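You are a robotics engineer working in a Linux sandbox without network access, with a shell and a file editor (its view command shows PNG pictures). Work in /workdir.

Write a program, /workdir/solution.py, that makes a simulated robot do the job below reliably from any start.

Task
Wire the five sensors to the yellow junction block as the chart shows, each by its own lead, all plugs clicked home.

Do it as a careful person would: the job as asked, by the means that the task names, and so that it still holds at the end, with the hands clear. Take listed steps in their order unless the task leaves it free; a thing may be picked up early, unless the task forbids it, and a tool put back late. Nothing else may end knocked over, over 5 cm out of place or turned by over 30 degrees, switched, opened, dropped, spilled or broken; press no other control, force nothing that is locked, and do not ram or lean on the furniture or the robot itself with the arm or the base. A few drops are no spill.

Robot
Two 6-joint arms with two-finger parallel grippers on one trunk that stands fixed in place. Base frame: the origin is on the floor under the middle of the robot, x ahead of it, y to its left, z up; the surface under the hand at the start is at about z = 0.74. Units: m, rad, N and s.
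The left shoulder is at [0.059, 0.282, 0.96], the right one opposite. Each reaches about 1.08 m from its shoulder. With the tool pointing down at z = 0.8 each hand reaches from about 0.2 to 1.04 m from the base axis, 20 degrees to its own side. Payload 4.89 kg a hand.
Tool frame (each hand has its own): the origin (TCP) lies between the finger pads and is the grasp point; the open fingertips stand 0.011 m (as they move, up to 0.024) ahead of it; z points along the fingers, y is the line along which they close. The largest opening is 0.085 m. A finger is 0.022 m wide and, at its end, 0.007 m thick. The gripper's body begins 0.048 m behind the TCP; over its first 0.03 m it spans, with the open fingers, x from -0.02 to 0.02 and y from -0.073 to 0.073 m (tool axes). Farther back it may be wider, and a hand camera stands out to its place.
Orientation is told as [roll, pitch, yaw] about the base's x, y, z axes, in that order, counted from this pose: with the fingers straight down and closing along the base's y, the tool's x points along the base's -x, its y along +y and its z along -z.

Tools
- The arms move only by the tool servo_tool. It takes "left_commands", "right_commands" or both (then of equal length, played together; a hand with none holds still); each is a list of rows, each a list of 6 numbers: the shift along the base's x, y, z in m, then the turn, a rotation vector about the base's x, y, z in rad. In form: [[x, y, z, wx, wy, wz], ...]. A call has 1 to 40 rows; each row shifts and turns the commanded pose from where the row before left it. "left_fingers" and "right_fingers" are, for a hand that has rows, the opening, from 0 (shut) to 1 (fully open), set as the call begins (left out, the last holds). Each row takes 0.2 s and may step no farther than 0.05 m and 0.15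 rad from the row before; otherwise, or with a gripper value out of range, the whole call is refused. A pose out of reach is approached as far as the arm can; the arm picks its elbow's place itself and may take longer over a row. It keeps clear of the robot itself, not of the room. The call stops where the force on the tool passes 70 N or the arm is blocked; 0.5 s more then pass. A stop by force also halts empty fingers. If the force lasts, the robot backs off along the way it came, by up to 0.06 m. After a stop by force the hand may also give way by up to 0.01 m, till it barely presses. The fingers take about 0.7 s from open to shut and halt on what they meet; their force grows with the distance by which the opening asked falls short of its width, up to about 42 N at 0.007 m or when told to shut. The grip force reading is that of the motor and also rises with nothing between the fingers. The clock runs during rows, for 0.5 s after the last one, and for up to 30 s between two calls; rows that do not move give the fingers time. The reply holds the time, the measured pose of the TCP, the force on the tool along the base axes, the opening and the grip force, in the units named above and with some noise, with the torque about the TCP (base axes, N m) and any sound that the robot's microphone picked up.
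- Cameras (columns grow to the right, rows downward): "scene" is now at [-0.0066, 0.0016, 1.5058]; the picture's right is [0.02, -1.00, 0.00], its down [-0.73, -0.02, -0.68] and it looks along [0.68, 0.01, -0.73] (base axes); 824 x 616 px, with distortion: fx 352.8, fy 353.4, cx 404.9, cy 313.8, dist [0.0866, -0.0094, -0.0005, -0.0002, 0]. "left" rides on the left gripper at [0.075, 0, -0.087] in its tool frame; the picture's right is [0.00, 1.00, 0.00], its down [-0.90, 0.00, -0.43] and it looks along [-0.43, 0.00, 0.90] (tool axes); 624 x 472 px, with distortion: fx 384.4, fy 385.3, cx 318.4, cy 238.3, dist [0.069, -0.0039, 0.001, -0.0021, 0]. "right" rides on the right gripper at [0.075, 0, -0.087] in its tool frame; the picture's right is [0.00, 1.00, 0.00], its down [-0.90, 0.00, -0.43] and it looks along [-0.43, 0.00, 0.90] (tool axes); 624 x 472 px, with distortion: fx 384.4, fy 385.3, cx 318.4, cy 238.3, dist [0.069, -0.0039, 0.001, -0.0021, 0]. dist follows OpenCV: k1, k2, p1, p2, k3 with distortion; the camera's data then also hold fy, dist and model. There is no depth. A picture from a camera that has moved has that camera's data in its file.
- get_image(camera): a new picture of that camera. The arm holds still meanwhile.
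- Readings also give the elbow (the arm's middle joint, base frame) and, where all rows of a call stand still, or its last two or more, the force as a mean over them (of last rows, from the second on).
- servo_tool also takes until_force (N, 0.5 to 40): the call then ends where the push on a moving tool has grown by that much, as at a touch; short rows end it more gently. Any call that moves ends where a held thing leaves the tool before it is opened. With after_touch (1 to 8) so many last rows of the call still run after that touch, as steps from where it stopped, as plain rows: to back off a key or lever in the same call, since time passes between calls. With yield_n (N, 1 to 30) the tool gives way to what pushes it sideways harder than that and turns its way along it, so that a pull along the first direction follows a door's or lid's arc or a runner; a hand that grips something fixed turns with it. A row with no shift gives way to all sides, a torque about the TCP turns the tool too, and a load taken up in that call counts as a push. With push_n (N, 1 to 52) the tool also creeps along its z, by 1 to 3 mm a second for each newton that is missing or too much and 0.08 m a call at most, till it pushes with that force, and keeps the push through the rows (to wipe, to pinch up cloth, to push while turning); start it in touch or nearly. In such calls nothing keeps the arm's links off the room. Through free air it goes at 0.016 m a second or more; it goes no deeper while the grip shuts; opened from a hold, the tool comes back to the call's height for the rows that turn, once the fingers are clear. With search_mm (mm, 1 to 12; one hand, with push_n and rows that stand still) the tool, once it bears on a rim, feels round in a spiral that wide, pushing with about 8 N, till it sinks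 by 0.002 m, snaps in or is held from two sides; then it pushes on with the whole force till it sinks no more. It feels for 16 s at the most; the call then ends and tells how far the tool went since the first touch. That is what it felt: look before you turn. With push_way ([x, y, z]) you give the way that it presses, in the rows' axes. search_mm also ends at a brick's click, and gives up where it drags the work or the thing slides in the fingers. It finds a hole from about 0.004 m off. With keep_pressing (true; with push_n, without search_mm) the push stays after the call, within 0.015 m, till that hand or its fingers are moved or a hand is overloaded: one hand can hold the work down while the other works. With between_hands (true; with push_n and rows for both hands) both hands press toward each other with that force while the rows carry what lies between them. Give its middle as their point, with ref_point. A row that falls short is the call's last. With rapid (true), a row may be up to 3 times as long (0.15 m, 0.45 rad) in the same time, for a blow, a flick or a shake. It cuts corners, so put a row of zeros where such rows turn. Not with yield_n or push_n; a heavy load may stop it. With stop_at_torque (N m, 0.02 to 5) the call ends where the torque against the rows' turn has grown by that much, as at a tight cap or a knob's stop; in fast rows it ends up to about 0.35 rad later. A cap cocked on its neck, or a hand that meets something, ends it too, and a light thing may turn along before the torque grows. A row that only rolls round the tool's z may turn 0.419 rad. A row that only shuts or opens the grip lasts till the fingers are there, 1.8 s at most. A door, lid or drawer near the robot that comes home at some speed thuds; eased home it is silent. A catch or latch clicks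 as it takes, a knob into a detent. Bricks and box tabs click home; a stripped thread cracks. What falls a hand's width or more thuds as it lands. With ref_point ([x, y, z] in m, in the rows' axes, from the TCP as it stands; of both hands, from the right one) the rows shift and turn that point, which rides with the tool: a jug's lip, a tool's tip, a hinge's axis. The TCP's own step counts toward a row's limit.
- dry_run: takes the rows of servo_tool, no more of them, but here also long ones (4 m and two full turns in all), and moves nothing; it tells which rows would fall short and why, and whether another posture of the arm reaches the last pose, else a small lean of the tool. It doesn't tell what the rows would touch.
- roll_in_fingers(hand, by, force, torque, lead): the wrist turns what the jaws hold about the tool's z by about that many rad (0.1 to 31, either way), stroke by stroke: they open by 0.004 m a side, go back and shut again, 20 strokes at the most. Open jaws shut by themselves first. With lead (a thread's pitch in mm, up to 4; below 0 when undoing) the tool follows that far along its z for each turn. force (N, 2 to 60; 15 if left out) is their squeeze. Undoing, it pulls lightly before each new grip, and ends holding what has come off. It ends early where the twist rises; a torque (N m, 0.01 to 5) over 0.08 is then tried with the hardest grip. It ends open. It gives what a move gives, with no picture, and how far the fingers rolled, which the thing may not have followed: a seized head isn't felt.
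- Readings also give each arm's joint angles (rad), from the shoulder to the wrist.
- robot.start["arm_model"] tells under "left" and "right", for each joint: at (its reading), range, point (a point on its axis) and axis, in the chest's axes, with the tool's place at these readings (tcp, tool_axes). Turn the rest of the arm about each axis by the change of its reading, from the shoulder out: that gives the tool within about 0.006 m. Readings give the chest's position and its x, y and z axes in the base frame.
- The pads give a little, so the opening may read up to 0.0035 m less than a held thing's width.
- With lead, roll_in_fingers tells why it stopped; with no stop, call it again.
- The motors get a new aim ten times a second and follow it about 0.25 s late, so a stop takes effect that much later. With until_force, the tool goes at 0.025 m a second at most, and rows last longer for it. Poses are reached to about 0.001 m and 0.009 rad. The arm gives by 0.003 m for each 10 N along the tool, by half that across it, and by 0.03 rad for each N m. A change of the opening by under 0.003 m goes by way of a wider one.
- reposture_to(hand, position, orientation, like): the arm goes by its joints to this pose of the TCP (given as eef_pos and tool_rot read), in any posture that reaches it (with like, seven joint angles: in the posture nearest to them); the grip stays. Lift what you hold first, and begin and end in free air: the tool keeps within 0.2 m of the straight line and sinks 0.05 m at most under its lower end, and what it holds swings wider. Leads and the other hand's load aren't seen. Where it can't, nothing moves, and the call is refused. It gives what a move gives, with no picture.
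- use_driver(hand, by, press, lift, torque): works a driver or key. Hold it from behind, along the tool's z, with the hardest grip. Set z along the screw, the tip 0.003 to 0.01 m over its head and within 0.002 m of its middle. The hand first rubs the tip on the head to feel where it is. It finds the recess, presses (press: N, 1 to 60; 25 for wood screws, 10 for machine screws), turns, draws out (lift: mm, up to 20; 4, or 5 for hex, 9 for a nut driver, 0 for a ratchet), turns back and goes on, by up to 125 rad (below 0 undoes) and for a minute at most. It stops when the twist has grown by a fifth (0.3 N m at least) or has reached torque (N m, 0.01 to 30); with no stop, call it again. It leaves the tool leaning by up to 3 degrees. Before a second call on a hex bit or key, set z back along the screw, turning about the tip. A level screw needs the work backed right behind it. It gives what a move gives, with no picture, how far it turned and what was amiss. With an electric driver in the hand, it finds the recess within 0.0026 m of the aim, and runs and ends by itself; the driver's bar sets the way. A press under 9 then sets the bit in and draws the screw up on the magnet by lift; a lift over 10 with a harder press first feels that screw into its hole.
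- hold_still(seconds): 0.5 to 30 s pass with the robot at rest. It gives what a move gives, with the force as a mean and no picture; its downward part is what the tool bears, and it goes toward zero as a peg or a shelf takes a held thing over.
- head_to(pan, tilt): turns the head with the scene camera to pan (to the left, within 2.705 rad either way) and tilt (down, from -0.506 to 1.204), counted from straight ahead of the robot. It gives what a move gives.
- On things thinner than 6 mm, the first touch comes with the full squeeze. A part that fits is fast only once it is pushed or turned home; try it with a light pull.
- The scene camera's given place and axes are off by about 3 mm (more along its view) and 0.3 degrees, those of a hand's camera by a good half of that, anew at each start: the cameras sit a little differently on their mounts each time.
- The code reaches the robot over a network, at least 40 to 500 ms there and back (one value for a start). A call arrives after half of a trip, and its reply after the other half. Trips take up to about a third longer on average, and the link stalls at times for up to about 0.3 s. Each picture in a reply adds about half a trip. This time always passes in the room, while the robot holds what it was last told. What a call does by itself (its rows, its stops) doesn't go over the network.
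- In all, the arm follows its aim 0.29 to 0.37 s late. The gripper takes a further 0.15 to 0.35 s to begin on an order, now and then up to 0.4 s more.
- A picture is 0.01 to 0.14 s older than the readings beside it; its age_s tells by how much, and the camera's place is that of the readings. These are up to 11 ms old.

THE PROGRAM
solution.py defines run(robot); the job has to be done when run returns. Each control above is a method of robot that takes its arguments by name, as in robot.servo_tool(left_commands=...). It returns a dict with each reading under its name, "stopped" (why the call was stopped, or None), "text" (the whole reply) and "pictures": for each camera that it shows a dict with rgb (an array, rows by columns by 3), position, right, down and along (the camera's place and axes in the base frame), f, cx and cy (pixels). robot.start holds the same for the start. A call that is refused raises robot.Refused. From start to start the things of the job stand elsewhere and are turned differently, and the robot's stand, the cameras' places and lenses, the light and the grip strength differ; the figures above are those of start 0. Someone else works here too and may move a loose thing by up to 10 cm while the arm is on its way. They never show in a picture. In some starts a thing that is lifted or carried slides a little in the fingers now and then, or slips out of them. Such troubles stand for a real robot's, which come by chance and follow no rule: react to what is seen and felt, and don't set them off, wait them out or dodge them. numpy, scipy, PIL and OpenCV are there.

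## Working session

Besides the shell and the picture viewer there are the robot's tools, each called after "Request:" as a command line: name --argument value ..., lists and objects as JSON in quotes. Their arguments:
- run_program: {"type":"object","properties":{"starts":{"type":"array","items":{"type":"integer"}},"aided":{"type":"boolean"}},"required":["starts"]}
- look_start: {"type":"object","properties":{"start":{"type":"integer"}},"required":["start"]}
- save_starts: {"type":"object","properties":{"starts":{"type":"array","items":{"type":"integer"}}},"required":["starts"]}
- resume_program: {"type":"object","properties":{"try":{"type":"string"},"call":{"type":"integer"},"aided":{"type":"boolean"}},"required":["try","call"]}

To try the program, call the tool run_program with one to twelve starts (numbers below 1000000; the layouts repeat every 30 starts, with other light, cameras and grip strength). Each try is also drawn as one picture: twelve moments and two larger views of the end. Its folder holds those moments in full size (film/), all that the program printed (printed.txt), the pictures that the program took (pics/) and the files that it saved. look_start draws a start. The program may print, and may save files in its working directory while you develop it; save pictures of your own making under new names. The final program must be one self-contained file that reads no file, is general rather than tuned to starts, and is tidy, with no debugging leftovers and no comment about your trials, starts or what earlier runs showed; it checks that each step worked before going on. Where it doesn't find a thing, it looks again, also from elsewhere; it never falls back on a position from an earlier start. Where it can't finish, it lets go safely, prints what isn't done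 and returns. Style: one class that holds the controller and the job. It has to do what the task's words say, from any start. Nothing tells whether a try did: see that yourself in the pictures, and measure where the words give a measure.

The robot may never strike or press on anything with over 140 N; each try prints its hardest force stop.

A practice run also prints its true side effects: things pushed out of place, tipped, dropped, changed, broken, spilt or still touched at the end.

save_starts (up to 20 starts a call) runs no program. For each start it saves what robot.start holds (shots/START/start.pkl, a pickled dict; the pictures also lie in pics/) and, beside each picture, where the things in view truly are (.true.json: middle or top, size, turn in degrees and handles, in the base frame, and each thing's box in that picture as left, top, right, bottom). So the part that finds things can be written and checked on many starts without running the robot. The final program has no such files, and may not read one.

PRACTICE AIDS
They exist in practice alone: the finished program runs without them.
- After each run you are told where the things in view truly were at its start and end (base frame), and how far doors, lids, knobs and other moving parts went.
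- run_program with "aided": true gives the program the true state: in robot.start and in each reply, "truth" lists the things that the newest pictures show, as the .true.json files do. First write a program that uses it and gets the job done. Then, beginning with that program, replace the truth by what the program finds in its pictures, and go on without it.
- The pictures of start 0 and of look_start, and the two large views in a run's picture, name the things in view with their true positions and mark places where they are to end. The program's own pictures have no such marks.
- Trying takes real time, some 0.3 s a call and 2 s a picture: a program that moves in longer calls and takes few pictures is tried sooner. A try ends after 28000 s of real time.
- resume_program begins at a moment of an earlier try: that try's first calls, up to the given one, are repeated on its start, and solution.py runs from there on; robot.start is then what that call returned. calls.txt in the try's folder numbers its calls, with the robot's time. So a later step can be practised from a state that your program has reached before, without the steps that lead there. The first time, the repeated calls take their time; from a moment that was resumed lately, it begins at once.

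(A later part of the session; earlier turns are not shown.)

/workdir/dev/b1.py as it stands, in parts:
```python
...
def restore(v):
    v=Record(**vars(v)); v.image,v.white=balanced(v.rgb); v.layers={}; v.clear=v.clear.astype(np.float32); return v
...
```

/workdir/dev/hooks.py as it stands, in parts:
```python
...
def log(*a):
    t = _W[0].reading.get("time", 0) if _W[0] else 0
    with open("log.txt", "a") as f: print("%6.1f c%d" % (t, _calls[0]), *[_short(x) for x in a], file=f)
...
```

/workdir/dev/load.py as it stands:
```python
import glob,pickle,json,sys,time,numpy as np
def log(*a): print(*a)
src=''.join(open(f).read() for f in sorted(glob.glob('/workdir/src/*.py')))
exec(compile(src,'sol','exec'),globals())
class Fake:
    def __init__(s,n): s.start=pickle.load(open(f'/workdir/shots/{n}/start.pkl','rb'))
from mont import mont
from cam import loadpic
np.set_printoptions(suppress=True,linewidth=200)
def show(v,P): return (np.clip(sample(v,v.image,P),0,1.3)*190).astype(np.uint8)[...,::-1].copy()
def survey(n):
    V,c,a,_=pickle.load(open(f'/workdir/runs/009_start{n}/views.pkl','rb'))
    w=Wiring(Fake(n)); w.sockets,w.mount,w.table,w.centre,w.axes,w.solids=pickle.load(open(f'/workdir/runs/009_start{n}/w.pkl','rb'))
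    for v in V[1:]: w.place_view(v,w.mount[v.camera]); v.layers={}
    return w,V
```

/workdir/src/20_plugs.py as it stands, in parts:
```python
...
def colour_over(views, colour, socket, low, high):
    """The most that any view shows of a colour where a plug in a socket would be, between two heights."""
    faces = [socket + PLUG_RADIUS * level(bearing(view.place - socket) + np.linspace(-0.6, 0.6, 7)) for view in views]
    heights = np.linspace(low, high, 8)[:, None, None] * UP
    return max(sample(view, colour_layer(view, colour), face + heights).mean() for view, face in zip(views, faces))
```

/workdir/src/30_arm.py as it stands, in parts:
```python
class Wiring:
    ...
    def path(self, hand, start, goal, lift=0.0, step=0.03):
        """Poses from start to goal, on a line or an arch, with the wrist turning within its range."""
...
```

```bash
cd /workdir && cat src/20_plugs.py && cat dev/hooks.py dev/extra.py build.sh dev/sum.sh
```

```text
def plug_cover(view, ways, seam, way, swell=0.0):
    """For rays of a view, how much of each meets a plug's coloured part, its metal, and what lies behind it.

    The outline is drawn wider by swell pixels, since blur moves the edge of a colour.
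    """
    side = np.cross(way, ways)
    sine = np.maximum(np.linalg.norm(side, axis=-1), 0.05)
    cosine, offset = dot(ways, way), view.place - seam
    across = np.abs(dot(side, offset)) / sine
    along = (dot(offset, way) - cosine * dot(ways, offset)) / sine ** 2
    pixel = np.linalg.norm(offset) / view.lens[0, 0]

    def edge(margin):
        return 0.5 + 0.5 * np.tanh((margin + swell * pixel) / max(1.2 * pixel, 0.0006))

    def chord(radius):
        return np.sqrt(np.maximum(radius ** 2 - across ** 2, 1e-10)) / sine

    def cylinder(radius, first, last):
        spread = chord(radius) * np.abs(cosine)
        return edge(radius - across) * edge((along + spread - first) * sine) * edge((last - along + spread) * sine)

    thick = cylinder(PLUG_RADIUS, BODY_END, SHOULDER)
    body = thick * edge((chord(PLUG_RADIUS) * cosine - along) * sine)
    sleeve = np.maximum(cylinder(SLEEVE_RADIUS, BODY_END - 0.005, 0), cylinder(0.75 * SLEEVE_RADIUS, SLEEVE_END, 0))
    coloured = body + (1 - thick) * sleeve
    metal = thick - body + (1 - thick) * cylinder(NOSE_RADIUS, 0, TIP)
    return coloured, metal, (1 - coloured) * edge(SLEEVE_END - along)


def plug_pixels(view, seam, way, margin):
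    """The pixels on and near a plug that nothing of the robot hides, and their share of all."""
    ends = project(view, [seam + SLEEVE_END * way, seam + TIP * way]).round().astype(int)
    scale = view.lens[0, 0] / dot(seam - view.place, view.axes[:, 2])
    width = int(np.clip(2 * (PLUG_RADIUS + margin) * scale, 1, 200))
    mask = cv2.line(np.zeros(view.clear.shape, np.uint8), tuple(ends[0].tolist()), tuple(ends[1].tolist()), 1, width)
    rows, columns = np.nonzero(mask * view.clear)
    return rows, columns, len(rows) / (width * np.linalg.norm(ends[1] - ends[0]) + np.pi * width ** 2 / 4)


def plug_misfit(view, colour, seam, way):
    """A function that compares a view with a plug near this pose; None if the view does not show that place."""
    rows, columns, share = plug_pixels(view, seam, way, 0.005)
    if len(rows) < 100 or share < 0.8:
        return None
    ways, shown = rays(view, np.c_[columns, rows]), colour_layer(view, colour)[rows, columns]
    coloured = plug_cover(view, ways, seam, way)[0]
    if colour == "black" and np.percentile(view.image[rows, columns].max(-1)[coloured < 0.5], 70) < 0.6:
        return None

    def misfit(seam, way, swell):
        cover, metal, behind = plug_cover(view, ways, seam, way, swell)
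        if colour == "black":
            cover, behind = cover + 0.15 * metal, behind + 0.5 * metal
        return (cover - shown) * (1 - 0.9 * np.minimum(behind, 1)) / np.sqrt(max(coloured.sum(), 1))

    return misfit


def fit_plug(views, plug):
    """Refine a plug's pose: on its level from one view, freely from several. Its doubt is the share that does not fit."""
    misfits = [plug_misfit(view, plug.colour, plug.seam, plug.way) for view in views]
    if None in misfits:
        return None
    frame = axes_from(plug.way, UP if len(views) == 1 else views[0].axes[:, 0])

    def pose(values):
        swell, sideways, onward, turn, rise, tip = np.r_[values, 0, 0][:6]
        way = unit(frame @ [40 * tip, 40 * turn, 1])
        return middle_of(plug) + frame @ [rise, sideways, onward] - BODY_END / 2 * way, way, 2000 * swell - 0.6

    def errors(values):
        return np.concatenate([misfit(*pose(values)) for misfit in misfits] + [150 * values[:1]])

    values = least_squares(errors, np.zeros(4 if len(views) == 1 else 6), x_scale=1e-3, loss="soft_l1", f_scale=0.03, max_nfev=15).x
    seam, way, swell = pose(values)
    return Record(colour=plug.colour, seam=seam, way=way, swell=swell, doubt=max(np.sum(misfit(seam, way, swell) ** 2) for misfit in misfits))


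def plug_score(view, colour, middles, ways):
    """How well a view fits plugs that have the middles of their bodies at these points."""
    marks = [(s, t, 1 / 9) for s in (-0.0085, 0, 0.0085) for t in (-0.0045, 0, 0.0045)]
    marks += [(-0.0185, 0, 0.25), (-0.0265, 0, 0.2), (0.0165, 0, -0.2), (0.0205, 0, -0.1), (0.04, 0, -0.1)]
    marks += [(s, k * t, -0.09) for s, t in ((-0.0075, 0.011), (0.0075, 0.011), (-0.0225, 0.0085), (0.028, 0.0085)) for k in (-1, 1)]
    along, across, weights = np.array(marks).T
    sides = unit(np.cross(ways, middles - view.place))
    points = middles[..., None, :] + along[:, None] * ways[..., None, :] + across[:, None] * sides[..., None, :]
    return sample(view, colour_layer(view, colour), points) @ weights


def lying_plugs(view, colour, near, reach, free):
    """The plugs of a colour that lie flat within reach of a point, the surest first."""
    points = sheet(near, level(0), level(np.pi / 2), reach, reach, 0.001)
    drawn = sample(view, colour_layer(view, colour), points)
    drawn[(points - view.place) @ view.axes[:, 2] < 0.05] = 0
    thick, wide = (cv2.blur(drawn, (size, size))[::2, ::2] for size in (11, 35))
    spots = points[::2, ::2][(thick > 0.62) & (wide < 0.72)]
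    spots = spots[free(spots)][:4000]
    if not len(spots):
        return []
    ways = level(np.radians(np.arange(0, 360, 6)))
    scores = plug_score(view, colour, spots[:, None], ways)
    plugs = []
    for _ in range(8):
        spot, turn = np.unravel_index(np.argmax(scores), scores.shape)
        if scores[spot, turn] < 0.6:
            break
        scores[np.linalg.norm(spots - spots[spot], axis=1) < 0.014] = 0
        plugs += [fit_plug([view], Record(colour=colour, seam=spots[spot] - BODY_END / 2 * way, way=way)) for way in (ways[turn], -ways[turn])]
    return distinct(plug for plug in plugs if plug and free(middle_of(plug)))


def hanging_plug(views, colour, near):
    """The plug of a colour that hangs near a point, straight or aslant; or None."""
    steps = np.arange(-0.08, 0.081, 0.003)
    middles = near + np.stack(grid(steps, steps, steps), -1)
    for view in views:
        scale = view.lens[0, 0] / np.linalg.norm(near - view.place)
        thick, wide = (cv2.blur(colour_layer(view, colour), (int(size * scale),) * 2) for size in (0.011, 0.035))
        middles = middles[sample(view, ((thick > 0.7) & (wide < 0.72)).astype(np.float32), middles) > 0.5]
        if not len(middles):
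            return None
    middles = middles[::len(middles) // 1500 + 1]
    tilt, toward = grid(np.arange(0.05, 1.4, 0.2), np.arange(0, 6.2, 0.3))
    ways = np.sin(tilt)[:, None] * level(toward) - np.cos(tilt)[:, None] * UP
    scores = np.mean([plug_score(view, colour, middles[:, None], ways) for view in views], 0)
    spot, turn = np.unravel_index(np.argmax(scores), scores.shape)
    plug = Record(colour=colour, seam=middles[spot] - BODY_END / 2 * ways[turn], way=ways[turn])
    for _ in range(2):
        plug = plug and fit_plug(views, plug)
    return plug


def middle_of(plug):
    return plug.seam + BODY_END / 2 * plug.way


def distinct(plugs):
    """The plugs by their doubt, each only once."""
    kept = []
    for plug in sorted(plugs, key=lambda plug: plug.doubt):
        if all(np.linalg.norm(middle_of(plug) - middle_of(other)) > 0.013 for other in kept):
            kept.append(plug)
    return kept


def lead_points(view, colour, z):
    """Where the thin things of a colour lie, if they lie at this height."""
    mask = (colour_layer(view, colour) > 0.35).astype(np.uint8)
    size = int(0.024 * view.lens[0, 0] / (view.place[2] - z)) | 1
    broad = cv2.morphologyEx(np.maximum(mask, view.clear < 0.5), cv2.MORPH_OPEN, np.ones((size, size), np.uint8))
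    pieces = blobs(mask * (1 - cv2.dilate(broad, np.ones((7, 7), np.uint8))), 25)
    return at_height(view, np.concatenate(pieces), z) if pieces else np.zeros((0, 3))


def crossing(points, others):
    return min(len(points), len(others)) > 150 and cKDTree(points).query(others)[0].min() < 0.004


def lies_free(view, plugs):
    """Whether a view shows both plugs of a lead, and nothing lying across the cable between them."""
    if len(plugs) < 2:
        return False
    mask = (colour_layer(view, plugs[0].colour) > 0.35) | (view.clear < 0.5)
    mask[[0, -1]] = mask[:, [0, -1]] = True
    labels = cv2.connectedComponents(mask.astype(np.uint8))[1].astype(np.float32)
    ends = sample(view, labels, np.array([middle_of(plug) for plug in plugs]))
    return abs(ends[0] - ends[1]) < 0.01


def colour_over(views, colour, socket, low, high):
    """The most that any view shows of a colour where a plug in a socket would be, between two heights."""
    faces = [socket + PLUG_RADIUS * level(bearing(view.place - socket) + np.linspace(-0.6, 0.6, 7)) for view in views]
    heights = np.linspace(low, high, 8)[:, None, None] * UP
    return max(sample(view, colour_layer(view, colour), face + heights).mean() for view, face in zip(views, faces))


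# ---- dev hooks
import pickle, traceback, time as _time
np.set_printoptions(suppress=True, linewidth=250, precision=4)
_W = [None]; _T = [None]; _calls = [0]; _held = []
def log(*a):
    t = _W[0].reading.get("time", 0) if _W[0] else 0
    with open("log.txt", "a") as f: print("%6.1f c%d" % (t, _calls[0]), *[_short(x) for x in a], file=f)
def _short(x):
    if isinstance(x, Record): return "{" + " ".join(k + "=" + str(_short(v)) for k, v in vars(x).items() if k not in ("view", "act", "axes", "others")) + "}"
    if isinstance(x, (float, np.floating)): return round(float(x), 4)
    if isinstance(x, list): return [_short(y) for y in x]
    return x
def _truth(w, colour):
    T = _T[0] or []
    if isinstance(T, dict): T = T.get("things", [])
    return [t for t in T if t["name"] == colour + " plug"]
def note_held(w, hand, view, tag):
    h = w.held[hand]
    _held.append(dict(view=_slim(view), held=Record(**vars(h)), hand=hand, tag=tag, pose=w.pose(hand), truth=_truth(w, h.colour), call=_calls[0], width=w.reading[hand + "_width"]))
    pickle.dump(_held, open("held.pkl", "wb"))
    P, R = w.pose(hand); c = P + R @ (h.seam - 0.006 * h.way)
    for t in sorted(_truth(w, h.colour), key=lambda t: np.linalg.norm(t["centre"] - c))[:1]:
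        log("  held", tag, ((t["centre"] - c) @ R * 1000).round(1), "tilt", np.degrees(np.arccos(abs((R @ h.way)[2]))).round(1), t["tilt"], "width", w.reading[hand + "_width"])
_hang = []
def note_hanging(w, views, seam, plug):
    if len(views) < 3: return
    colour = next(iter(w.held.values())).colour
    T = sorted(_truth(w, colour), key=lambda t: np.linalg.norm(t["centre"] - seam))[:1]
    _hang.append(dict(views=[_slim(v) for v in views], seam=seam, plug=plug, truth=T, colour=colour))
    pickle.dump(_hang, open("hang.pkl", "wb"))
    if plug and T:
        log("  hang off", ((plug.seam - seam) * 1000).round(0), "err", ((plug.seam - 0.006 * plug.way - T[0]["centre"]) * 1000).round(1), "tilt", np.degrees(np.arccos(abs(plug.way[2]))).round(1), T[0]["tilt"], "doubt", plug.doubt)
    else: log("  hang", plug, seam, [(t["centre"], t["tilt"]) for t in T])
class _Counted:
    def __init__(s, r): s._r = r; s.start = r.start; s.Refused = r.Refused
    def __getattr__(s, n):
        f = getattr(s._r, n)
        def g(**k):
            _calls[0] += 1
            r = f(**k)
            if "truth" in r: _T[0] = r["truth"]
            extra = [l for l in r.get("text", "").splitlines() if l.startswith("heard") or "short by" in l]
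            if (r.get("stopped") and "until_force" not in k and "push_n" not in k) or [e for e in extra if e != "heard: snap"]: log("   !", (r.get("stopped") or "")[:90], extra)
            return r
        return g
def run(robot):
    w = Wiring(_Counted(robot)); _W[0] = w
    try:
        w.do_job()
    except Exception:
        log(traceback.format_exc()); print(traceback.format_exc()[-300:])
    pickle.dump({k: x for k, x in vars(w).items() if k not in ("robot", "reading", "survey")}, open("state.pkl", "wb"))
    print("plugged", len(w.plugged), "t", w.reading.get("time"))
def _slim(view):
    v = Record(**{k: x for k, x in vars(view).items() if k not in ("image", "layers")}); v.clear = v.clear.astype(bool); return v
_lying = []
def note_lying(w, views, near, plug):
    T = sorted(_truth(w, near.colour), key=lambda t: np.linalg.norm(t["centre"] - near.seam))[:1]
    near = Record(**{k: x for k, x in vars(near).items() if k != "view"})
    _lying.append(dict(views=[_slim(v) for v in views], near=near, plug=plug, truth=T, table=w.table))
    pickle.dump(_lying, open("lying.pkl", "wb"))
    if plug and T:
        log("  fit", plug.colour, "err", ((plug.seam - 0.006 * plug.way - T[0]["centre"]) * 1000).round(1), "tilt", np.degrees(np.arccos(abs(plug.way[2]))).round(1), T[0]["tilt"], "doubt", plug.doubt)
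    else: log("  fit", plug)
_seats = []
def note_seats(w, views):
    T = [t for t in (_T[0] or []) if t["name"].endswith("plug")]
    _seats.append(dict(views=[_slim(v) for v in views], plugged=dict(w.plugged), sockets=w.sockets, truth=T, call=_calls[0]))
    pickle.dump(_seats, open("seats.pkl", "wb"))

# ---- fault injection
def _press(w, hand):
    for limit in (5, 8, 11, 14, 18, 22):
        w.unload(hand); w.shift(hand, 0.0005 * UP, rest=1)
        w.shift(hand, -0.012 * UP, step=0.0006, until_force=limit)
        log("   press", limit, w.heard("snap"), w.depth_in(hand, w._key), w.force(hand)[2], w.reading[hand + "_finger_force"], (w.reading["stopped"] or "")[:70])
        if w.heard("snap"): _press0(w, hand); return True
    return False
_press0 = Wiring.press
_plug_in = Wiring.plug_in
def _plug(w, hand, key, toward):
    w._key = key
    Wiring.press = _press if len(w.plugged) < 2 else _press0
    try: return _plug_in(w, hand, key, toward)
    finally: Wiring.press = _press0
Wiring.plug_in = _plug
_step0 = Wiring.next_step
def _step(w):
    if not hasattr(w, "mode"):
        w.mode = [0, 1, 2, 3, 4, 5, 0, 1, 4][int(abs(w.robot.start["left_eef_pos"][0] + w.robot.start["right_eef_pos"][1]) * 1e4) % 9]; w.fired = False
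        print("mode", w.mode); log("MODE", w.mode)
    n = len(w.plugged)
    if w.mode in (2, 3) and n == 2 + w.mode and len(w.held) == 4 - w.mode:
        w.setbacks = 8; raise Trouble("injected")
    if not w.fired and not w.held and n == {0: 6, 1: 10, 4: 10, 5: 8}.get(w.mode):
        w.fired = True
        if w.mode == 5: w.pops = 1; return
        key = [k for k in w.plugged if k[0] == ("sensor" if w.mode == 0 else "port")][1]
        hand, colour = w.outer_hand(key, key), w.plugged[key]
        log("INJECT", key)
        w.grip_standing(hand, key)
        for _ in range(12):
            w.shift(hand, 0.001 * UP, rest=1)
            if w.pops: break
        if w.mode == 1:
            w.shift(hand, -0.01 * UP, step=0.001, until_force=2); log("rest", w.depth_in(hand, key), w.heard("snap"))
        else:
            w.shift(hand, 0.02 * UP, step=0.003); w.shift(hand, (0.035 if w.mode == 0 else -0.04) * w.axes[:, 0], step=0.005)
        if w.mode == 4: w.pops = 0
        w.let_go(hand)
        return
    return _step0(w)
Wiring.next_step = _step
#!/bin/bash
# ./build.sh [run call]  (resume from a step)
cd /workdir; cat src/*.py dev/hooks.py > solution.py
[ -n "$1" ] && echo "RESUME = ('$1', $2)" >> solution.py
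[ -f dev/extra.py ] && cat dev/extra.py >> solution.py
python -m py_compile solution.py && wc -l solution.py
#!/bin/bash
# summary of the notable events in runs
for d in /workdir/runs/$1_start*; do echo "== $(basename $d) $(grep FETCH $d/log.txt | grep -oE 'colour=[a-z]+' | cut -c8-10 | tr '\n' ' ') $(cat $d/printed.txt 2>/dev/null | tail -1)"; grep -E "TROUBLE|  !|tight|Error|back [^N]|push False|missing" $d/log.txt | sed -E 's/ +/ /g' | cut -c1-${2:-130} | head -${3:-12}; done
```

```bash
cd /workdir && ls runs | tail -14; for s in 167 168; do d=$(ls -d runs/030_start$s*); echo == $d; sed -n '/INJECT/,$p' $d/log.txt | cut -c1-200 | head -60; done
```

```text
029_start135
029_start141
030_start141
030_start151
030_start159
030_start162
030_start163
030_start164
030_start166
030_start167
030_start168
030_start169
030_start170
030_start172
== runs/030_start167
1057.2 c383 INJECT ('port', 4)
1057.2 c383   leaning right ('port', 4) -4.0 0.0121 0.1045
1072.1 c388   grip right 0.0148 35.8 {colour=black seam=[0.0032 0.     0.0263] way=[0.5737 0.     0.8191] sound=True}
1072.1 c389   held grip [0.5 0.5 1.4] tilt 0.1 2 width 0.0148
1081.2 c396    !  ['heard: pop']
1084.2 c397 rest 0.0004 False
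1094.7 c399   back None 0.18 True [-0.5 -0.3  0.1] [-0.01, 0.0, 0.0]
1120.3 c407 INSPECT [('sensor', 4), ('sensor', 1), ('sensor', 3), ('port', 0), ('port', 1), ('port', 3), ('sensor', 0), ('sensor', 2), ('port', 2), ('port', 4)] 0.5952
1120.3 c407   leaning right ('port', 4) -4.0 0.0121 0.1045
1139.2 c412   grip right 0.015 35.7 {colour=black seam=[0.003  0.     0.0249] way=[0.5721 0.     0.8202] sound=True}
1139.2 c413   held grip [-0.6  0.2 -8.8] tilt 0.3 9 width 0.015
1162.4 c421   back None 0.19 True [-0.5  0.6  0.5] [0.0, 0.04, 0.02]
1162.4 c421   leaning left ('port', 2) 33.0 0.0102 0.1181
1185.3 c429   grip left 0.0149 36.4 {colour=red seam=[0.0034 0.     0.0261] way=[0.5761 0.     0.8173] sound=True}
1185.3 c430   held grip [0.9 1.  1.1] tilt 0.1 2 width 0.0149
1210.4 c440   back None 0.19 True [-0.5  0.3 -0.5] [0.02, 0.01, 0.0]
1210.4 c440   leaning left ('sensor', 2) -0.0 0.0056 0.1125
1234.2 c447   grip left 0.0152 36.2 {colour=black seam=[0.0057 0.     0.0269] way=[0.5761 0.     0.8173] sound=True}
1234.2 c448   held grip [1.6 1.2 0.7] tilt 0.1 3 width 0.0152
1257.2 c455   back None 0.24 True [0.6 0.1 0.7] [-0.02, 0.04, 0.02]
1257.2 c455   leaning left ('sensor', 0) -1.0 0.0122 0.1109
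1273.0 c461   grip left 0.0147 36.1 {colour=green seam=[0.0035 0.     0.025 ] way=[0.5761 0.     0.8173] sound=True}
1273.0 c462   held grip [0.8 0.1 1.2] tilt 0.1 1 width 0.0147
1291.6 c467   back None 0.2 True [0.3 0.6 0.5] [0.05, 0.02, 0.02]
1291.6 c467   leaning right ('port', 3) -30.0 0.0081 0.1296
1315.1 c475   grip right 0.0152 35.7 {colour=green seam=[ 0.0034 -0.      0.0265] way=[0.5737 0.     0.8191] sound=True}
1315.1 c476   held grip [0.7 0.3 1.2] tilt 0.4 1 width 0.0152
1336.0 c483   back None 0.2 True [ 0.1 -0.7 -0.5] [-0.01, 0.01, -0.01]
1336.0 c483   leaning left ('port', 1) 30.0 0.008 0.1013
1357.5 c490   grip left 0.0151 35.8 {colour=blue seam=[0.0033 0.     0.0255] way=[ 0.5737 -0.      0.8191] sound=True}
1357.5 c491   held grip [ 0.9 -0.4  1.1] tilt 0.1 1 width 0.0151
1374.2 c495   back None 0.2 True [0.4 0.3 0.4] [-0.03, -0.01, 0.0]
1374.2 c495   leaning left ('port', 0) -3.0 0.0121 0.0855
1390.4 c501   grip left 0.015 35.3 {colour=orange seam=[0.0034 0.     0.0262] way=[0.5753 0.     0.8179] sound=True}
1390.4 c502   held grip [ 0.7 -0.5  1.2] tilt 0.1 1 width 0.015
1407.4 c506   back None 0.2 True [-1.   0.7 -0.4] [0.02, 0.01, 0.02]
1407.4 c506   leaning right ('sensor', 3) 3.0 0.0104 0.1126
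1427.2 c512   grip right 0.0146 35.5 {colour=blue seam=[ 0.0035 -0.      0.0251] way=[0.572  0.     0.8202] sound=True}
1427.2 c513   held grip [ 0.1 -0.3  1.7] tilt nan 1 width 0.0146
1449.0 c520   back None 0.21 True [ 0.7 -0.2  0.2] [0.04, 0.0, 0.01]
1449.0 c520   leaning left ('sensor', 1) -4.0 0.0106 0.1109
1469.8 c526   grip left 0.0149 35.9 {colour=orange seam=[ 0.004  -0.      0.0259] way=[ 0.5745 -0.      0.8185] sound=True}
1469.8 c527   held grip [-0.1 -0.5  1.8] tilt 0.1 2 width 0.0149
1488.8 c532   back None 0.22 True [ 0.1 -0.7 -1.8] [0.02, 0.03, -0.03]
1488.8 c532   leaning right ('sensor', 4) 0.0 0.0122 0.1124
1509.8 c538   grip right 0.0147 35.7 {colour=red seam=[ 0.0025 -0.      0.0257] way=[0.5696 0.     0.8219] sound=True}
1509.8 c539   held grip [ 0.9 -0.4  1.1] tilt 0.0 1 width 0.0147
1529.0 c545   back None 0.18 True [-0.3 -0.3  0. ] [0.03, -0.01, -0.02]
== runs/030_start168
 896.5 c371 INJECT ('port', 0)
 896.5 c371   leaning left ('port', 0) -1.0 0.0121 0.0671
 916.0 c379   grip left 0.0141 36.1 {colour=orange seam=[ 0.004  -0.      0.0259] way=[0.5737 0.     0.8191] sound=True}
 916.0 c380   held grip [ 0.5 -0.1  1. ] tilt 0.3 0 width 0.0141
 925.5 c390    !  ['heard: pop']
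 927.6 c391 rest 0.0016 False
 937.9 c393   back None 0.19 True [ 0.  -0.8 -0.2] [-0.01, -0.01, -0.01]
 958.3 c400 INSPECT [('sensor', 1), ('sensor', 3), ('sensor', 4), ('sensor', 0), ('sensor', 2), ('port', 3), ('port', 1), ('port', 4), ('port', 2), ('port', 0)] 0.7534
 958.3 c400   leaning left ('port', 0) -1.0 0.0121 0.0671
 980.1 c408   grip left 0.0149 35.3 {colour=orange seam=[0.0031 0.     0.0259] way=[ 0.5778 -0.      0.8162] sound=True}
 980.1 c409   held grip [-5.2  0.1 -4.7] tilt nan 2 width 0.0149
1000.5 c416   back None 0.2 True [ 0.1  0.5 -0.4] [-0.02, -0.01, 0.0]
1021.0 c423 INSPECT [] 0.7306
```

```bash
cd /workdir && d=runs/030_start167; ls $d $d/film; sed -n '410,424p' $d/calls.txt | cut -c1-420
```

```text
runs/030_start167:
calls.txt
film
film.png
hang.pkl
held.pkl
log.txt
lying.pkl
pics
printed.txt
seats.pkl
solution.py
state.pkl

runs/030_start167/film:
00_0s.png
01_44s.png
02_96s.png
03_163s.png
04_234s.png
05_337s.png
06_526s.png
07_729s.png
08_958s.png
09_1127s.png
10_1325s.png
11_1533s.png
410 1134.2 s servo_tool
411 1137.0 s servo_tool
412 1139.2 s servo_tool
413 1139.7 s get_image
414 1144.1 s servo_tool
415 1145.5 s servo_tool
416 1146.8 s servo_tool
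417 1149.0 s servo_tool
418 1150.3 s servo_tool
419 1151.8 s servo_tool
420 1153.9 s servo_tool
421 1162.4 s servo_tool
422 1165.4 s servo_tool
423 1169.8 s servo_tool
424 1175.9 s servo_tool
```

```bash
cd /workdir && d=runs/030_start167; ls $d/pics | tail -40; cat dev/mont.py; python - <<'E'
import pickle,sys
sys.path.insert(0,'dev')
from types import SimpleNamespace
h=pickle.load(open('runs/030_start167/held.pkl','rb'))
import cv2, numpy as np
ims=[cv2.cvtColor(x['view'].rgb,cv2.COLOR_RGB2BGR) for x in h if x['call'] in (389,413)]
s=pickle.load(open('runs/030_start167/seats.pkl','rb'))
ims+= [cv2.cvtColor(v.rgb,cv2.COLOR_RGB2BGR) for v in s[-1]['views']]
print(len(ims))
while len(ims)<6: ims.append(ims[0]*0)
cv2.imwrite('v/a.png',np.vstack([np.hstack(ims[:3]),np.hstack(ims[3:6])]))
E
```

```text
391_right.json
391_right.png
394_right.json
394_right.png
396_right.json
396_right.png
402_right.json
402_right.png
410_left.json
410_left.png
423_right.json
423_right.png
439_right.json
439_right.png
452_left.json
452_left.png
454_left.json
454_left.png
457_right.json
457_right.png
464_right.json
464_right.png
481_left.json
481_left.png
500_left.json
500_left.png
515_left.json
515_left.png
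529_right.json
529_right.png
545_left.json
545_left.png
556_left.json
556_left.png
568_right.json
568_right.png
583_left.json
583_left.png
595_right.json
595_right.png
import sys,cv2,numpy as np,glob,os
def mont(files,cols=2,scale=1.0,out='/workdir/v/a.png',crop=None):
    ims=[]
    for f in files:
        im=cv2.imread(f) if isinstance(f,str) else f
        if crop: im=im[crop[1]:crop[3],crop[0]:crop[2]]
        im=cv2.resize(im,None,fx=scale,fy=scale,interpolation=cv2.INTER_AREA if scale<1 else cv2.INTER_CUBIC)
        if isinstance(f,str): cv2.putText(im,os.path.basename(f)[:-4],(4,14),0,0.5,(0,255,255),1)
        ims.append(im)
    h=max(i.shape[0] for i in ims); w=max(i.shape[1] for i in ims)
    rows=-(-len(ims)//cols)
    M=np.zeros((h*rows,w*cols,3),np.uint8)
    for k,i in enumerate(ims): M[k//cols*h:k//cols*h+i.shape[0],k%cols*w:k%cols*w+i.shape[1]]=i
    cv2.imwrite(out,M)
if __name__=='__main__':
    mont(sys.argv[3:],int(sys.argv[1]),float(sys.argv[2]))
5
```

View /workdir/v/a.png

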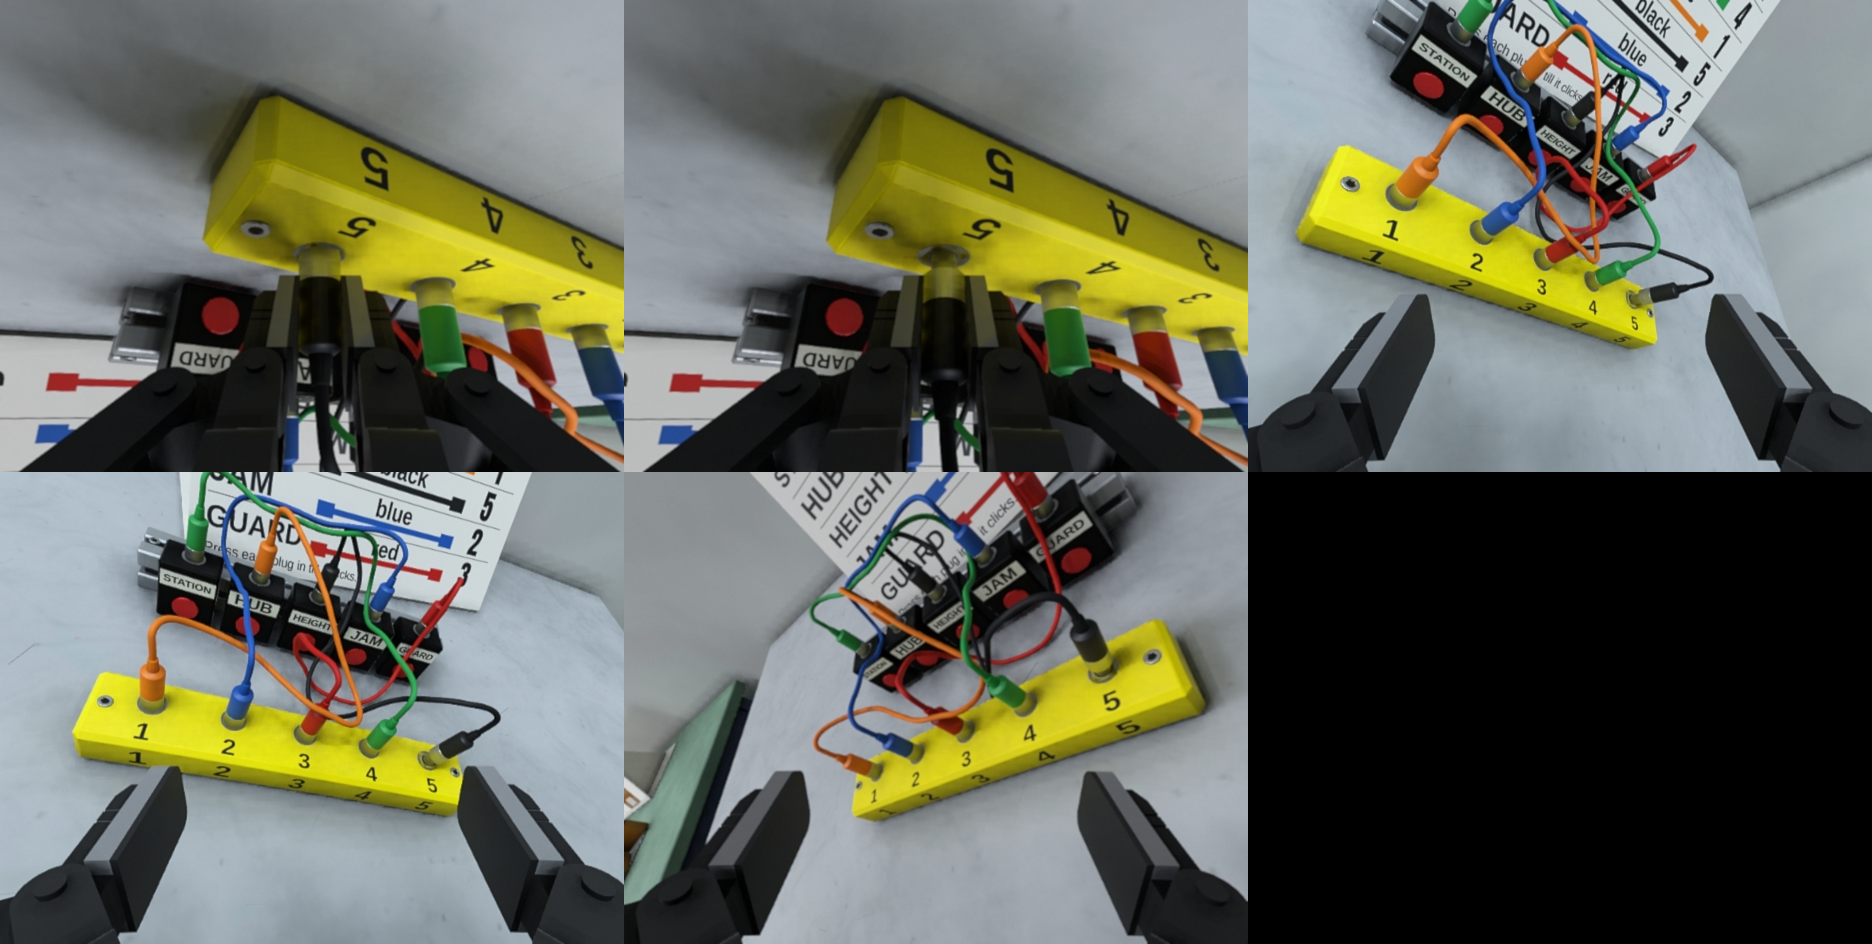

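```bash
cd /workdir && cat dev/s2.py dev/base.py dev/b1.py | head -90; sed -n 1,78p src/10_pictures.py
```

```text
exec(open('/workdir/dev/b1.py').read().split("if __name__")[0])
import collections
wiring={("sensor",a):c for c,a,b in (("green",0,3),("orange",1,0),("black",2,4),("blue",3,1),("red",4,2))}
wiring.update({("port",b):c for c,a,b in (("green",0,3),("orange",1,0),("black",2,4),("blue",3,1),("red",4,2))})
D=collections.defaultdict(list); E=collections.defaultdict(list); F=collections.defaultdict(list)
for run in sorted(glob.glob('/workdir/runs/'+sys.argv[1]+'_*')):
    try: S=pickle.load(open(run+'/seats.pkl','rb'))
    except Exception: continue
    for s in S:
        V=[restore(v) for v in s['views']]
        for key,c in wiring.items():
            h=colour_over(V,c,s['sockets'][key],0.02,0.034)
            if key in s['plugged']: D[key,c].append(h); F[key,c].append(colour_over(V,c,s['sockets'][key],0.014,0.017))
            else: E[key,c].append(h)
for k in sorted(D): print(k,len(D[k]),np.sort(D[k]).round(2)[:4],'empty',np.sort(E[k]).round(2)[-4:],'low',np.sort(F[k]).round(2)[:4])
import numpy as np, cv2, time, pickle
from scipy.spatial.transform import Rotation as Rot
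R0=np.diag([-1.,1,-1])
def unit(v):
    v=np.asarray(v,float); return v/np.linalg.norm(v)
class B:
    def __init__(s,robot):
        s.r=robot; s.last=robot.start; s.n=0
    def pose(s,h):
        return np.array(s.last[h+'_eef_pos']), Rot.from_euler('xyz',s.last[h+'_tool_rot']).as_matrix()@R0
    def show(s,h,tag=''):
        l=s.last
        print(tag,'t',l['time'],'p',l[h+'_eef_pos'],'rot',l[h+'_tool_rot'],'F',l[h+'_wrist_force'],'T',l[h+'_wrist_torque'],'w',l[h+'_width'],l[h+'_finger_force'],'stop',l['stopped'],'q',l[h+'_joint angles'])
    def servo(s,h,rows,fingers=None,**kw):
        kw[h+'_commands']=[[float(x) for x in r] for r in rows]
        if fingers is not None: kw[h+'_fingers']=fingers
        t=time.time()
        s.last=s.r.servo_tool(**kw)
        extra=[x for x in s.last['text'].split('\n') if not x.startswith(('left_','right_','chest','head','time'))]
        print('   call',len(rows),'rows real %.1f'%(time.time()-t),extra,list(s.last['pictures']))
        return s.last
    def move(s,h,p,R=None,step=0.04,ang=0.12,fingers=None,hold=0,**kw):
        p0,Ra=s.pose(h)
        if R is None: R=Ra
        d=np.asarray(p)-p0; w=Rot.from_matrix(R@Ra.T).as_rotvec()
        n=int(max(1,np.ceil(np.linalg.norm(d)/step),np.ceil(np.linalg.norm(w)/ang)))
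        rows=[np.r_[d,w]/n]*n+[np.zeros(6)]*hold
        for i in range(0,len(rows),40):
            s.servo(h,rows[i:i+40],fingers,**kw)
        s.show(h)
    def img(s,c):
        t=time.time()
        r=s.r.get_image(camera=c)
        print('   img real %.1f'%(time.time()-t), list(r.keys())[:3])
        return r['pictures'][c]
def tool(z,x):
    z=unit(z); x=unit(np.asarray(x,float)-z*np.dot(x,z)); return np.c_[x,np.cross(z,x),z]
Z=np.array([0,0,1.])
CT=np.array([[0,1,0],[-0.903,0,-0.43],[-0.43,0,0.903]]).T
def campose(c,t,down=Z):
    al=unit(np.array(t)-c); dn=unit(np.array(down)-al*np.dot(down,al))
    R=np.c_[np.cross(dn,al),dn,al]@CT.T
    return np.array(c)-R@np.array([0.075,0,-0.087]),R
exec(open('/workdir/dev/load.py').read())
def restore(v):
    v=Record(**vars(v)); v.image,v.white=balanced(v.rgb); v.layers={}; v.clear=v.clear.astype(np.float32); return v
def pic_view(run,name,w):
    j=json.load(open(f'/workdir/runs/{run}/pics/{name}.json')); j['rgb']=cv2.imread(f'/workdir/runs/{run}/pics/{name}.png')[...,::-1].copy()
    return j
if __name__=='__main__':
    st=pickle.load(open('/workdir/runs/027_start25/state.pkl','rb'))
    w=Wiring(Fake(25)); vars(w).update(st)
    j=pic_view('027_start25','030_left',w); print({k:v for k,v in j.items() if k!='rgb'})
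    v=w.view_of('left',j); v.clear[:]=1; v.clear[275:,:262]=0; v.clear[275:,375:]=0
    print(v.white); print(v.image[215,285:360:2].max(-1).round(2)); print(v.image[160:290:3,321].max(-1).round(2))
    print(w.plugs_in(v,'black',np.array([0.9313,0.263,0.7493]),0.06))
    p=Record(colour='black',seam=np.array([0.9313,0.263,0.7493]),way=np.array([-0.4878,-0.8729,0]))
    print(fit_plug([v],p))
    mont([(colour_layer(v,'black')*255).astype(np.uint8)[...,None].repeat(3,2)],1,1.0)
def project(view, points):
    """The pixels at which a view shows points of the base frame."""
    local = (np.asarray(points, float) - view.place) @ view.axes
    depth = np.maximum(local[..., 2], 1e-3)
    x, y = np.clip(local[..., 0] / depth, -2, 2), np.clip(local[..., 1] / depth, -2, 2)
    k1, k2, p1, p2, k3 = view.dist
    r2 = np.minimum(x * x + y * y, 3.0)
    gain = 1 + r2 * (k1 + r2 * (k2 + r2 * k3))
    u = x * gain + 2 * p1 * x * y + p2 * (r2 + 2 * x * x)
    v = y * gain + p1 * (r2 + 2 * y * y) + 2 * p2 * x * y
    return np.stack([u, v], -1) * view.lens[[0, 1], [0, 1]] + view.lens[:2, 2]


def rays(view, pixels):
    pixels = np.asarray(pixels, float)
    flat = cv2.undistortPoints(pixels.reshape(-1, 1, 2), view.lens, view.dist).reshape(-1, 2)
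    return unit(np.c_[flat, np.ones(len(flat))] @ view.axes.T).reshape(pixels.shape[:-1] + (3,))


def at_height(view, pixels, z):
    way = rays(view, pixels)
    return view.place + way * ((z - view.place[2]) / np.minimum(way[..., 2], -1e-3))[..., None]


def sample(view, layer, points):
    """What a layer of a view shows at points of the base frame; zero outside the picture."""
    pixels = project(view, points).astype(np.float32)
    flat = np.zeros((-(-pixels[..., 0].size // 1024) * 1024, 2), np.float32)
    flat[:pixels[..., 0].size] = pixels.reshape(-1, 2)
    values = cv2.remap(layer, flat.reshape(-1, 1024, 2), None, cv2.INTER_LINEAR)
    return values.reshape((len(flat),) + layer.shape[2:])[:pixels[..., 0].size].reshape(pixels.shape[:-1] + layer.shape[2:])


def sheet(centre, down, right, half_down, half_right, step):
    """A regular array of points on a plane, to draw a view on."""
    rows, columns = (np.arange(-round(half / step), round(half / step) + 1) * step for half in (half_down, half_right))
    return centre + rows[:, None, None] * down + columns[None, :, None] * right


def balanced(rgb, white=None):
    """The picture scaled so that its grey surfaces are (1, 1, 1), and that scale."""
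    image = cv2.GaussianBlur(rgb.astype(np.float32), (0, 0), 0.6)
    if white is None:
        some = image[::3, ::3].reshape(-1, 3)
        top = some.max(1)
        plain = top - some.min(1) < 0.27 * top
        white = np.median(some[plain & (top > 0.55 * np.percentile(top[plain], 90))], 0)
    return image / white, white


def colour_layer(view, colour):
    """For each pixel, from 0 to 1, how surely it has this colour."""
    if colour not in view.layers:
        hue, saturation, value = cv2.split(cv2.cvtColor(view.image, cv2.COLOR_RGB2HSV))
        if colour == "black":
            around = cv2.morphologyEx(cv2.blur(value, (7, 7)), cv2.MORPH_CLOSE, np.ones((91, 91), np.uint8))
            light = np.clip(cv2.blur(around, (15, 15)), 0.6, 1.0)
            share = np.clip((0.62 - value / light) / 0.24, 0, 1) * np.clip((0.16 - saturation * value) / 0.06, 0, 1)
        else:
            width = 14 if colour in ("red", "orange", "yellow") else 36
            near = np.clip((width - np.abs((hue - HUES[colour] + 180) % 360 - 180)) / (0.4 * width), 0, 1)
            share = near * np.clip((saturation - 0.2) / 0.32, 0, 1) * np.clip((saturation * value - 0.05) / 0.06, 0, 1)
        view.layers[colour] = (share * view.clear).astype(np.float32)
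    return view.layers[colour]


def blobs(mask, least):
    """The pixels (column, row) of each connected patch of a mask, largest first."""
    count, labels, stats, _ = cv2.connectedComponentsWithStats(mask.astype(np.uint8))
    order = sorted((k for k in range(1, count) if stats[k, 4] >= least), key=lambda k: -stats[k, 4])
    return [np.argwhere(labels == k)[:, ::-1].astype(float) for k in order]


def long_axis(points):
    middle = points.mean(0)
    return middle, np.linalg.eigh(np.cov((points - middle).T))[1][:, -1]
```

```bash
cd /workdir && cat > dev/s5.py <<'E'
exec(open('/workdir/dev/b1.py').read().split("if __name__")[0])
import collections
rows=[]
for run in sorted(sum([glob.glob('/workdir/runs/'+r+'_*') for r in sys.argv[1:]],[])):
    try: S=pickle.load(open(run+'/seats.pkl','rb'))
    except Exception: continue
    for s in S:
        V=[restore(v) for v in s['views']]
        for key,c in s['plugged'].items():
            T=sorted([t for t in s['truth'] if t['name']==c+' plug'],key=lambda t:np.linalg.norm(np.array(t['centre'])-s['sockets'][key]-[0,0,0.018]))
            dz=(np.array(T[0]['centre'])-s['sockets'][key]-[0,0,0.018]) if T else np.zeros(3)*np.nan
            rows.append((colour_over(V,c,s['sockets'][key],0.014,0.017),colour_over(V,c,s['sockets'][key],0.02,0.034),run[-12:],key,c,(dz*1000).round(0)))
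rows.sort(key=lambda r:r[0])
print(len(rows))
for r in rows[:25]: print(round(float(r[0]),2),round(float(r[1]),2),*r[2:])
E
python dev/s5.py 028 029 030
```

```text
622
0.0 0.0 030_start163 ('sensor', 3) blue [ 78.  85. -52.]
0.0 0.0 030_start163 ('port', 3) green [ 69.  -6. -41.]
0.0 0.0 030_start163 ('sensor', 3) blue [ 79.  95. -61.]
0.0 0.6 030_start167 ('port', 4) black [-1. -6.  8.]
0.0 0.37 030_start170 ('port', 0) orange [9. 1. 7.]
0.0 0.18 030_start172 ('sensor', 1) orange [ 67.  24. -43.]
0.0 0.92 030_start168 ('port', 0) orange [ 1. -1.  8.]
0.0 0.19 030_start163 ('port', 4) black [-68. -31. -23.]
0.01 0.25 030_start163 ('sensor', 0) green [-85. -93. -73.]
0.03 0.66 /028_start23 ('port', 2) red [ 0. -0. -1.]
0.03 0.29 030_start166 ('sensor', 1) orange [ 47.  20. -30.]
0.05 0.6 029_start126 ('port', 2) red [-0. -0. -1.]
0.09 0.72 /028_start23 ('port', 2) red [ 0. -0. -1.]
0.16 0.74 /028_start23 ('port', 2) red [ 0. -0. -1.]
0.18 0.7 /028_start18 ('port', 2) red [ 0. -0. -1.]
0.18 0.92 /028_start27 ('sensor', 2) black [-0. -0. -1.]
0.25 0.78 /028_start18 ('port', 4) black [-1. -0. -1.]
0.25 0.74 /028_start18 ('port', 4) black [-1. -0. -1.]
0.26 0.75 030_start168 ('port', 2) red [ 0. -0. -1.]
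0.26 0.72 030_start159 ('sensor', 1) orange [ 32.  12. -24.]
0.26 0.7 /028_start18 ('port', 2) red [ 0. -0. -1.]
0.27 0.87 /028_start23 ('port', 4) black [ 1. -0. -1.]
0.27 0.73 030_start168 ('port', 2) red [ 0. -0. -1.]
0.27 0.78 /028_start18 ('port', 4) black [-1. -0. -1.]
0.28 0.83 /028_start23 ('port', 4) black [ 1. -0. -1.]
```

```bash
cd /workdir && grep -E "hang|TROUBLE|meeting|INJECT|STEP" runs/030_start170/log.txt | sed -n '/INJECT/,$p' | cut -c1-170 | head -50; echo; cat runs/02[6-9]_*/log.txt runs/030*/log.txt | grep "hang off" | python -c "
import sys,re,numpy as np
R=[]
for l in sys.stdin:
    m=re.search(r'err \[(.*?)\] tilt (\S+) (\S+) doubt (\S+)',l)
    e=np.array(m[1].split(),float); R.append((np.linalg.norm(e),abs(float(m[2])-float(m[3])),float(m[4]),float(m[3])))
R=np.array(R)
for lo,hi in ((0,.04),(.04,.08),(.08,.12),(.12,.2),(.2,.3),(.3,9)):
    s=R[(R[:,2]>=lo)&(R[:,2]<hi)]
    if len(s): print(lo,hi,len(s),'pos',np.percentile(s[:,0],[50,90,100]).round(1),'tilt',np.percentile(s[:,1],[50,90,100]).round(1),'truetilt',np.percentile(s[:,3],[10,50,90]))
"
```

```text
1073.7 c373 INJECT ('port', 0)
1182.0 c409 TROUBLE the orange plug did not click home 
1182.0 c409 STEP orange ['left'] True
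1212.9 c420 STEP orange ['left', 'right'] False
1215.4 c421   meeting [0.04, -0.24, 0.11, 0.6, 0.3, 0.094] 0.0684 1.2358
1223.5 c423 TROUBLE the orange plug has slipped out of the right hand 
1223.5 c423 STEP orange ['left'] False
1226.5 c424   meeting [0.0, 0.24, 0.11, 1.2, 0.3, 0.111] 0.0662 1.7438
1267.7 c435   hang off [-4. -2. 12.] err [-0.3 -0.3  0.3] tilt 49.5 50 doubt 0.0158
1283.9 c441 STEP orange ['left', 'right'] False
1287.3 c442   meeting [-0.04, 0.24, 0.11, 0.3, 0.3, 0.059] 0.11 1.6133
1316.7 c452   hang off [-31.  22.  11.] err [0.  0.2 0.8] tilt 55.5 57 doubt 0.188
1322.4 c454   hang off [-31.  21.  11.] err [0.1 0.1 0.7] tilt 55.5 57 doubt 0.1942
1330.2 c456   hang off [-31.  21.  11.] err [0.1 0.1 0.7] tilt 55.5 57 doubt 0.192
1335.9 c458   hang off [-31.  21.  11.] err [0.1 0.  0.7] tilt 55.5 57 doubt 0.1919
1341.6 c460   hang off [-31.  21.  11.] err [ 0.2 -0.1  0.7] tilt 55.8 57 doubt 0.1915
1349.4 c462   hang off [-31.  21.  11.] err [ 0.1 -0.1  0.7] tilt 55.7 57 doubt 0.1911
1355.4 c464   hang off [-31.  21.  11.] err [0.2 0.  0.6] tilt 55.6 57 doubt 0.1918
1355.4 c464 TROUBLE the hanging orange plug is not seen clearly 
1363.6 c465 STEP orange ['right'] False
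1366.5 c466   meeting [-0.04, 0.24, 0.11, 0.3, 0.3, 0.059] 0.0914 1.9052
1392.8 c475   hang off [-30.  22.  12.] err [0.9 0.4 0.2] tilt 55.6 56 doubt 0.1872
1398.5 c477   hang off [-30.  22.  12.] err [0.9 0.4 0.2] tilt 55.4 56 doubt 0.2007
1405.9 c479   hang off [-30.  22.  12.] err [0.8 0.5 0.4] tilt 55.5 56 doubt 0.1866
1411.4 c481   hang off [-30.  22.  12.] err [0.9 0.6 0.5] tilt 55.4 56 doubt 0.1965
1417.2 c483   hang off [-30.  22.  12.] err [0.8 0.5 0.5] tilt 55.3 56 doubt 0.1868
1424.7 c485   hang off [-30.  22.  12.] err [0.9 0.5 0.4] tilt 55.3 56 doubt 0.1872
1430.4 c487   hang off [-30.  22.  12.] err [0.8 0.5 0.4] tilt 55.3 56 doubt 0.1897
1430.4 c487 TROUBLE the hanging orange plug is not seen clearly 
1438.6 c488 STEP orange ['right'] False
1441.3 c489   meeting [-0.04, 0.24, 0.11, -0.3, 0.3, 0.059] 0.0798 1.2752
1468.3 c498   hang off [-12.  35.  11.] err [ 1.   0.5 -0.2] tilt 56.1 57 doubt 0.0973
1473.9 c500   hang off [-12.  35.  11.] err [ 0.9  0.6 -0.2] tilt 56.1 57 doubt 0.0965
1481.2 c502   hang off [-12.  35.  12.] err [0.7 0.5 0.1] tilt 56.2 57 doubt 0.0895
1486.5 c504   hang off [-12.  35.  12.] err [0.5 0.5 0. ] tilt 56.0 57 doubt 0.0895
1491.7 c506   hang off [-12.  35.  11.] err [ 0.6  0.4 -0.2] tilt 56.1 57 doubt 0.0913
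1499.2 c508   hang off [-12.  35.  11.] err [ 0.7  0.3 -0.1] tilt 56.1 57 doubt 0.1027
1504.3 c510   hang off [-12.  35.  12.] err [ 0.8  0.3 -0.1] tilt 56.2 57 doubt 0.1001
1504.3 c510 TROUBLE the hanging orange plug is not seen clearly 
1512.4 c511 STEP orange ['right'] False
1515.3 c512   meeting [-0.04, 0.24, 0.11, 0.3, 0.3, 0.059] 0.0914 1.4152
1542.3 c521   hang off [-30.  22.  12.] err [0.7 1.  0.5] tilt 54.4 56 doubt 0.2192
1548.0 c523   hang off [-30.  22.  12.] err [0.8 0.9 0.4] tilt 54.6 56 doubt 0.2218
1555.8 c525   hang off [-30.  22.  12.] err [0.6 1.  0.6] tilt 54.6 56 doubt 0.2077
1561.4 c527   hang off [-30.  22.  12.] err [0.6 0.9 0.4] tilt 54.9 56 doubt 0.2161
1566.9 c529   hang off [-30.  22.  12.] err [0.7 0.8 0.2] tilt 54.9 56 doubt 0.2007
1574.5 c531   hang off [-30.  22.  12.] err [0.6 0.8 0.5] tilt 54.8 56 doubt 0.1965
1580.4 c533   hang off [-30.  22.  12.] err [0.6 0.8 0.5] tilt 54.6 56 doubt 0.2023
1580.4 c533 TROUBLE the hanging orange plug is not seen clearly 
1589.1 c534 STEP orange ['right'] False

0 0.04 280 pos [1.  1.6 3. ] tilt [0.6 1.2 1.8] truetilt [ 2.   3.  25.6]
0.04 0.08 13 pos [1.7 2.8 3.2] tilt [0.7 1.8 3.3] truetilt [ 2.   4.  49.4]
0.08 0.12 23 pos [ 0.9  2.4 10.1] tilt [0.8 3.6 5.1] truetilt [20.2 57.  57. ]
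0.12 0.2 32 pos [1.1 2.1 8. ] tilt [1.5 3.  3.4] truetilt [ 8. 56. 57.]
0.2 0.3 22 pos [1.1 6.6 9.6] tilt [1.5 1.9 2.5] truetilt [17.4 56.5 68. ]
0.3 9 24 pos [11.2 20.5 35.6] tilt [ 3.9 35.4 40.5] truetilt [ 2.3  5.  39. ]
```

```bash
cd /workdir && python - <<'E'
import glob,re,numpy as np
for f in sorted(glob.glob('runs/02[5-9]_*/log.txt')+glob.glob('runs/030_*/log.txt')):
    seq=[]
    for l in open(f):
        m=re.search(r'hang off \[(.*?)\] err \[(.*?)\] tilt (\S+) (\S+) doubt (\S+)',l)
        if m: seq.append((np.array(m[1].split(),float),np.array(m[2].split(),float),float(m[3]),float(m[4]),float(m[5])))
        elif 'meeting' in l or 'STEP' in l:
            if len(seq)>2:
                for k in range(2,len(seq)):
                    sp=np.ptp([s[0] for s in seq[k-2:k+1]],axis=0).max()
                    if sp<=1 and seq[k][4]<0.3: print(f[5:17],k,len(seq),'err',seq[k][1],seq[k][2],seq[k][3],seq[k][4]); break
                else: print(f[5:17],'none',len(seq),[s[4] for s in seq])
            seq=[]
E
```

```text
028_start27/ 3 4 err [-0.8  0.4  0.7] 34.8 35.0 0.0211
029_start124 none 3 [0.587, 0.859, 0.0236]
029_start126 none 4 [0.884, 0.4133, 0.9739, 0.0214]
029_start141 none 4 [0.091, 0.3494, 0.2223, 0.0154]
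029_start141 2 7 err [-0.7  0.4  0.7] 69.4 68.0 0.219
030_start141 none 3 [0.3545, 0.4251, 0.0356]
030_start166 none 3 [0.2047, 0.3545, 0.0361]
030_start170 2 7 err [0.1 0.1 0.7] 55.5 57.0 0.192
030_start170 2 7 err [0.8 0.5 0.4] 55.5 56.0 0.1866
030_start170 2 7 err [0.7 0.5 0.1] 56.2 57.0 0.0895
030_start170 2 7 err [0.6 1.  0.6] 54.6 56.0 0.2077
030_start170 2 7 err [0.  0.7 0.8] 55.4 57.0 0.2146
030_start170 2 7 err [0.9 0.  0.1] 56.6 57.0 0.0953
030_start170 2 7 err [0.6 0.2 0.3] 53.7 57.0 0.1482
```

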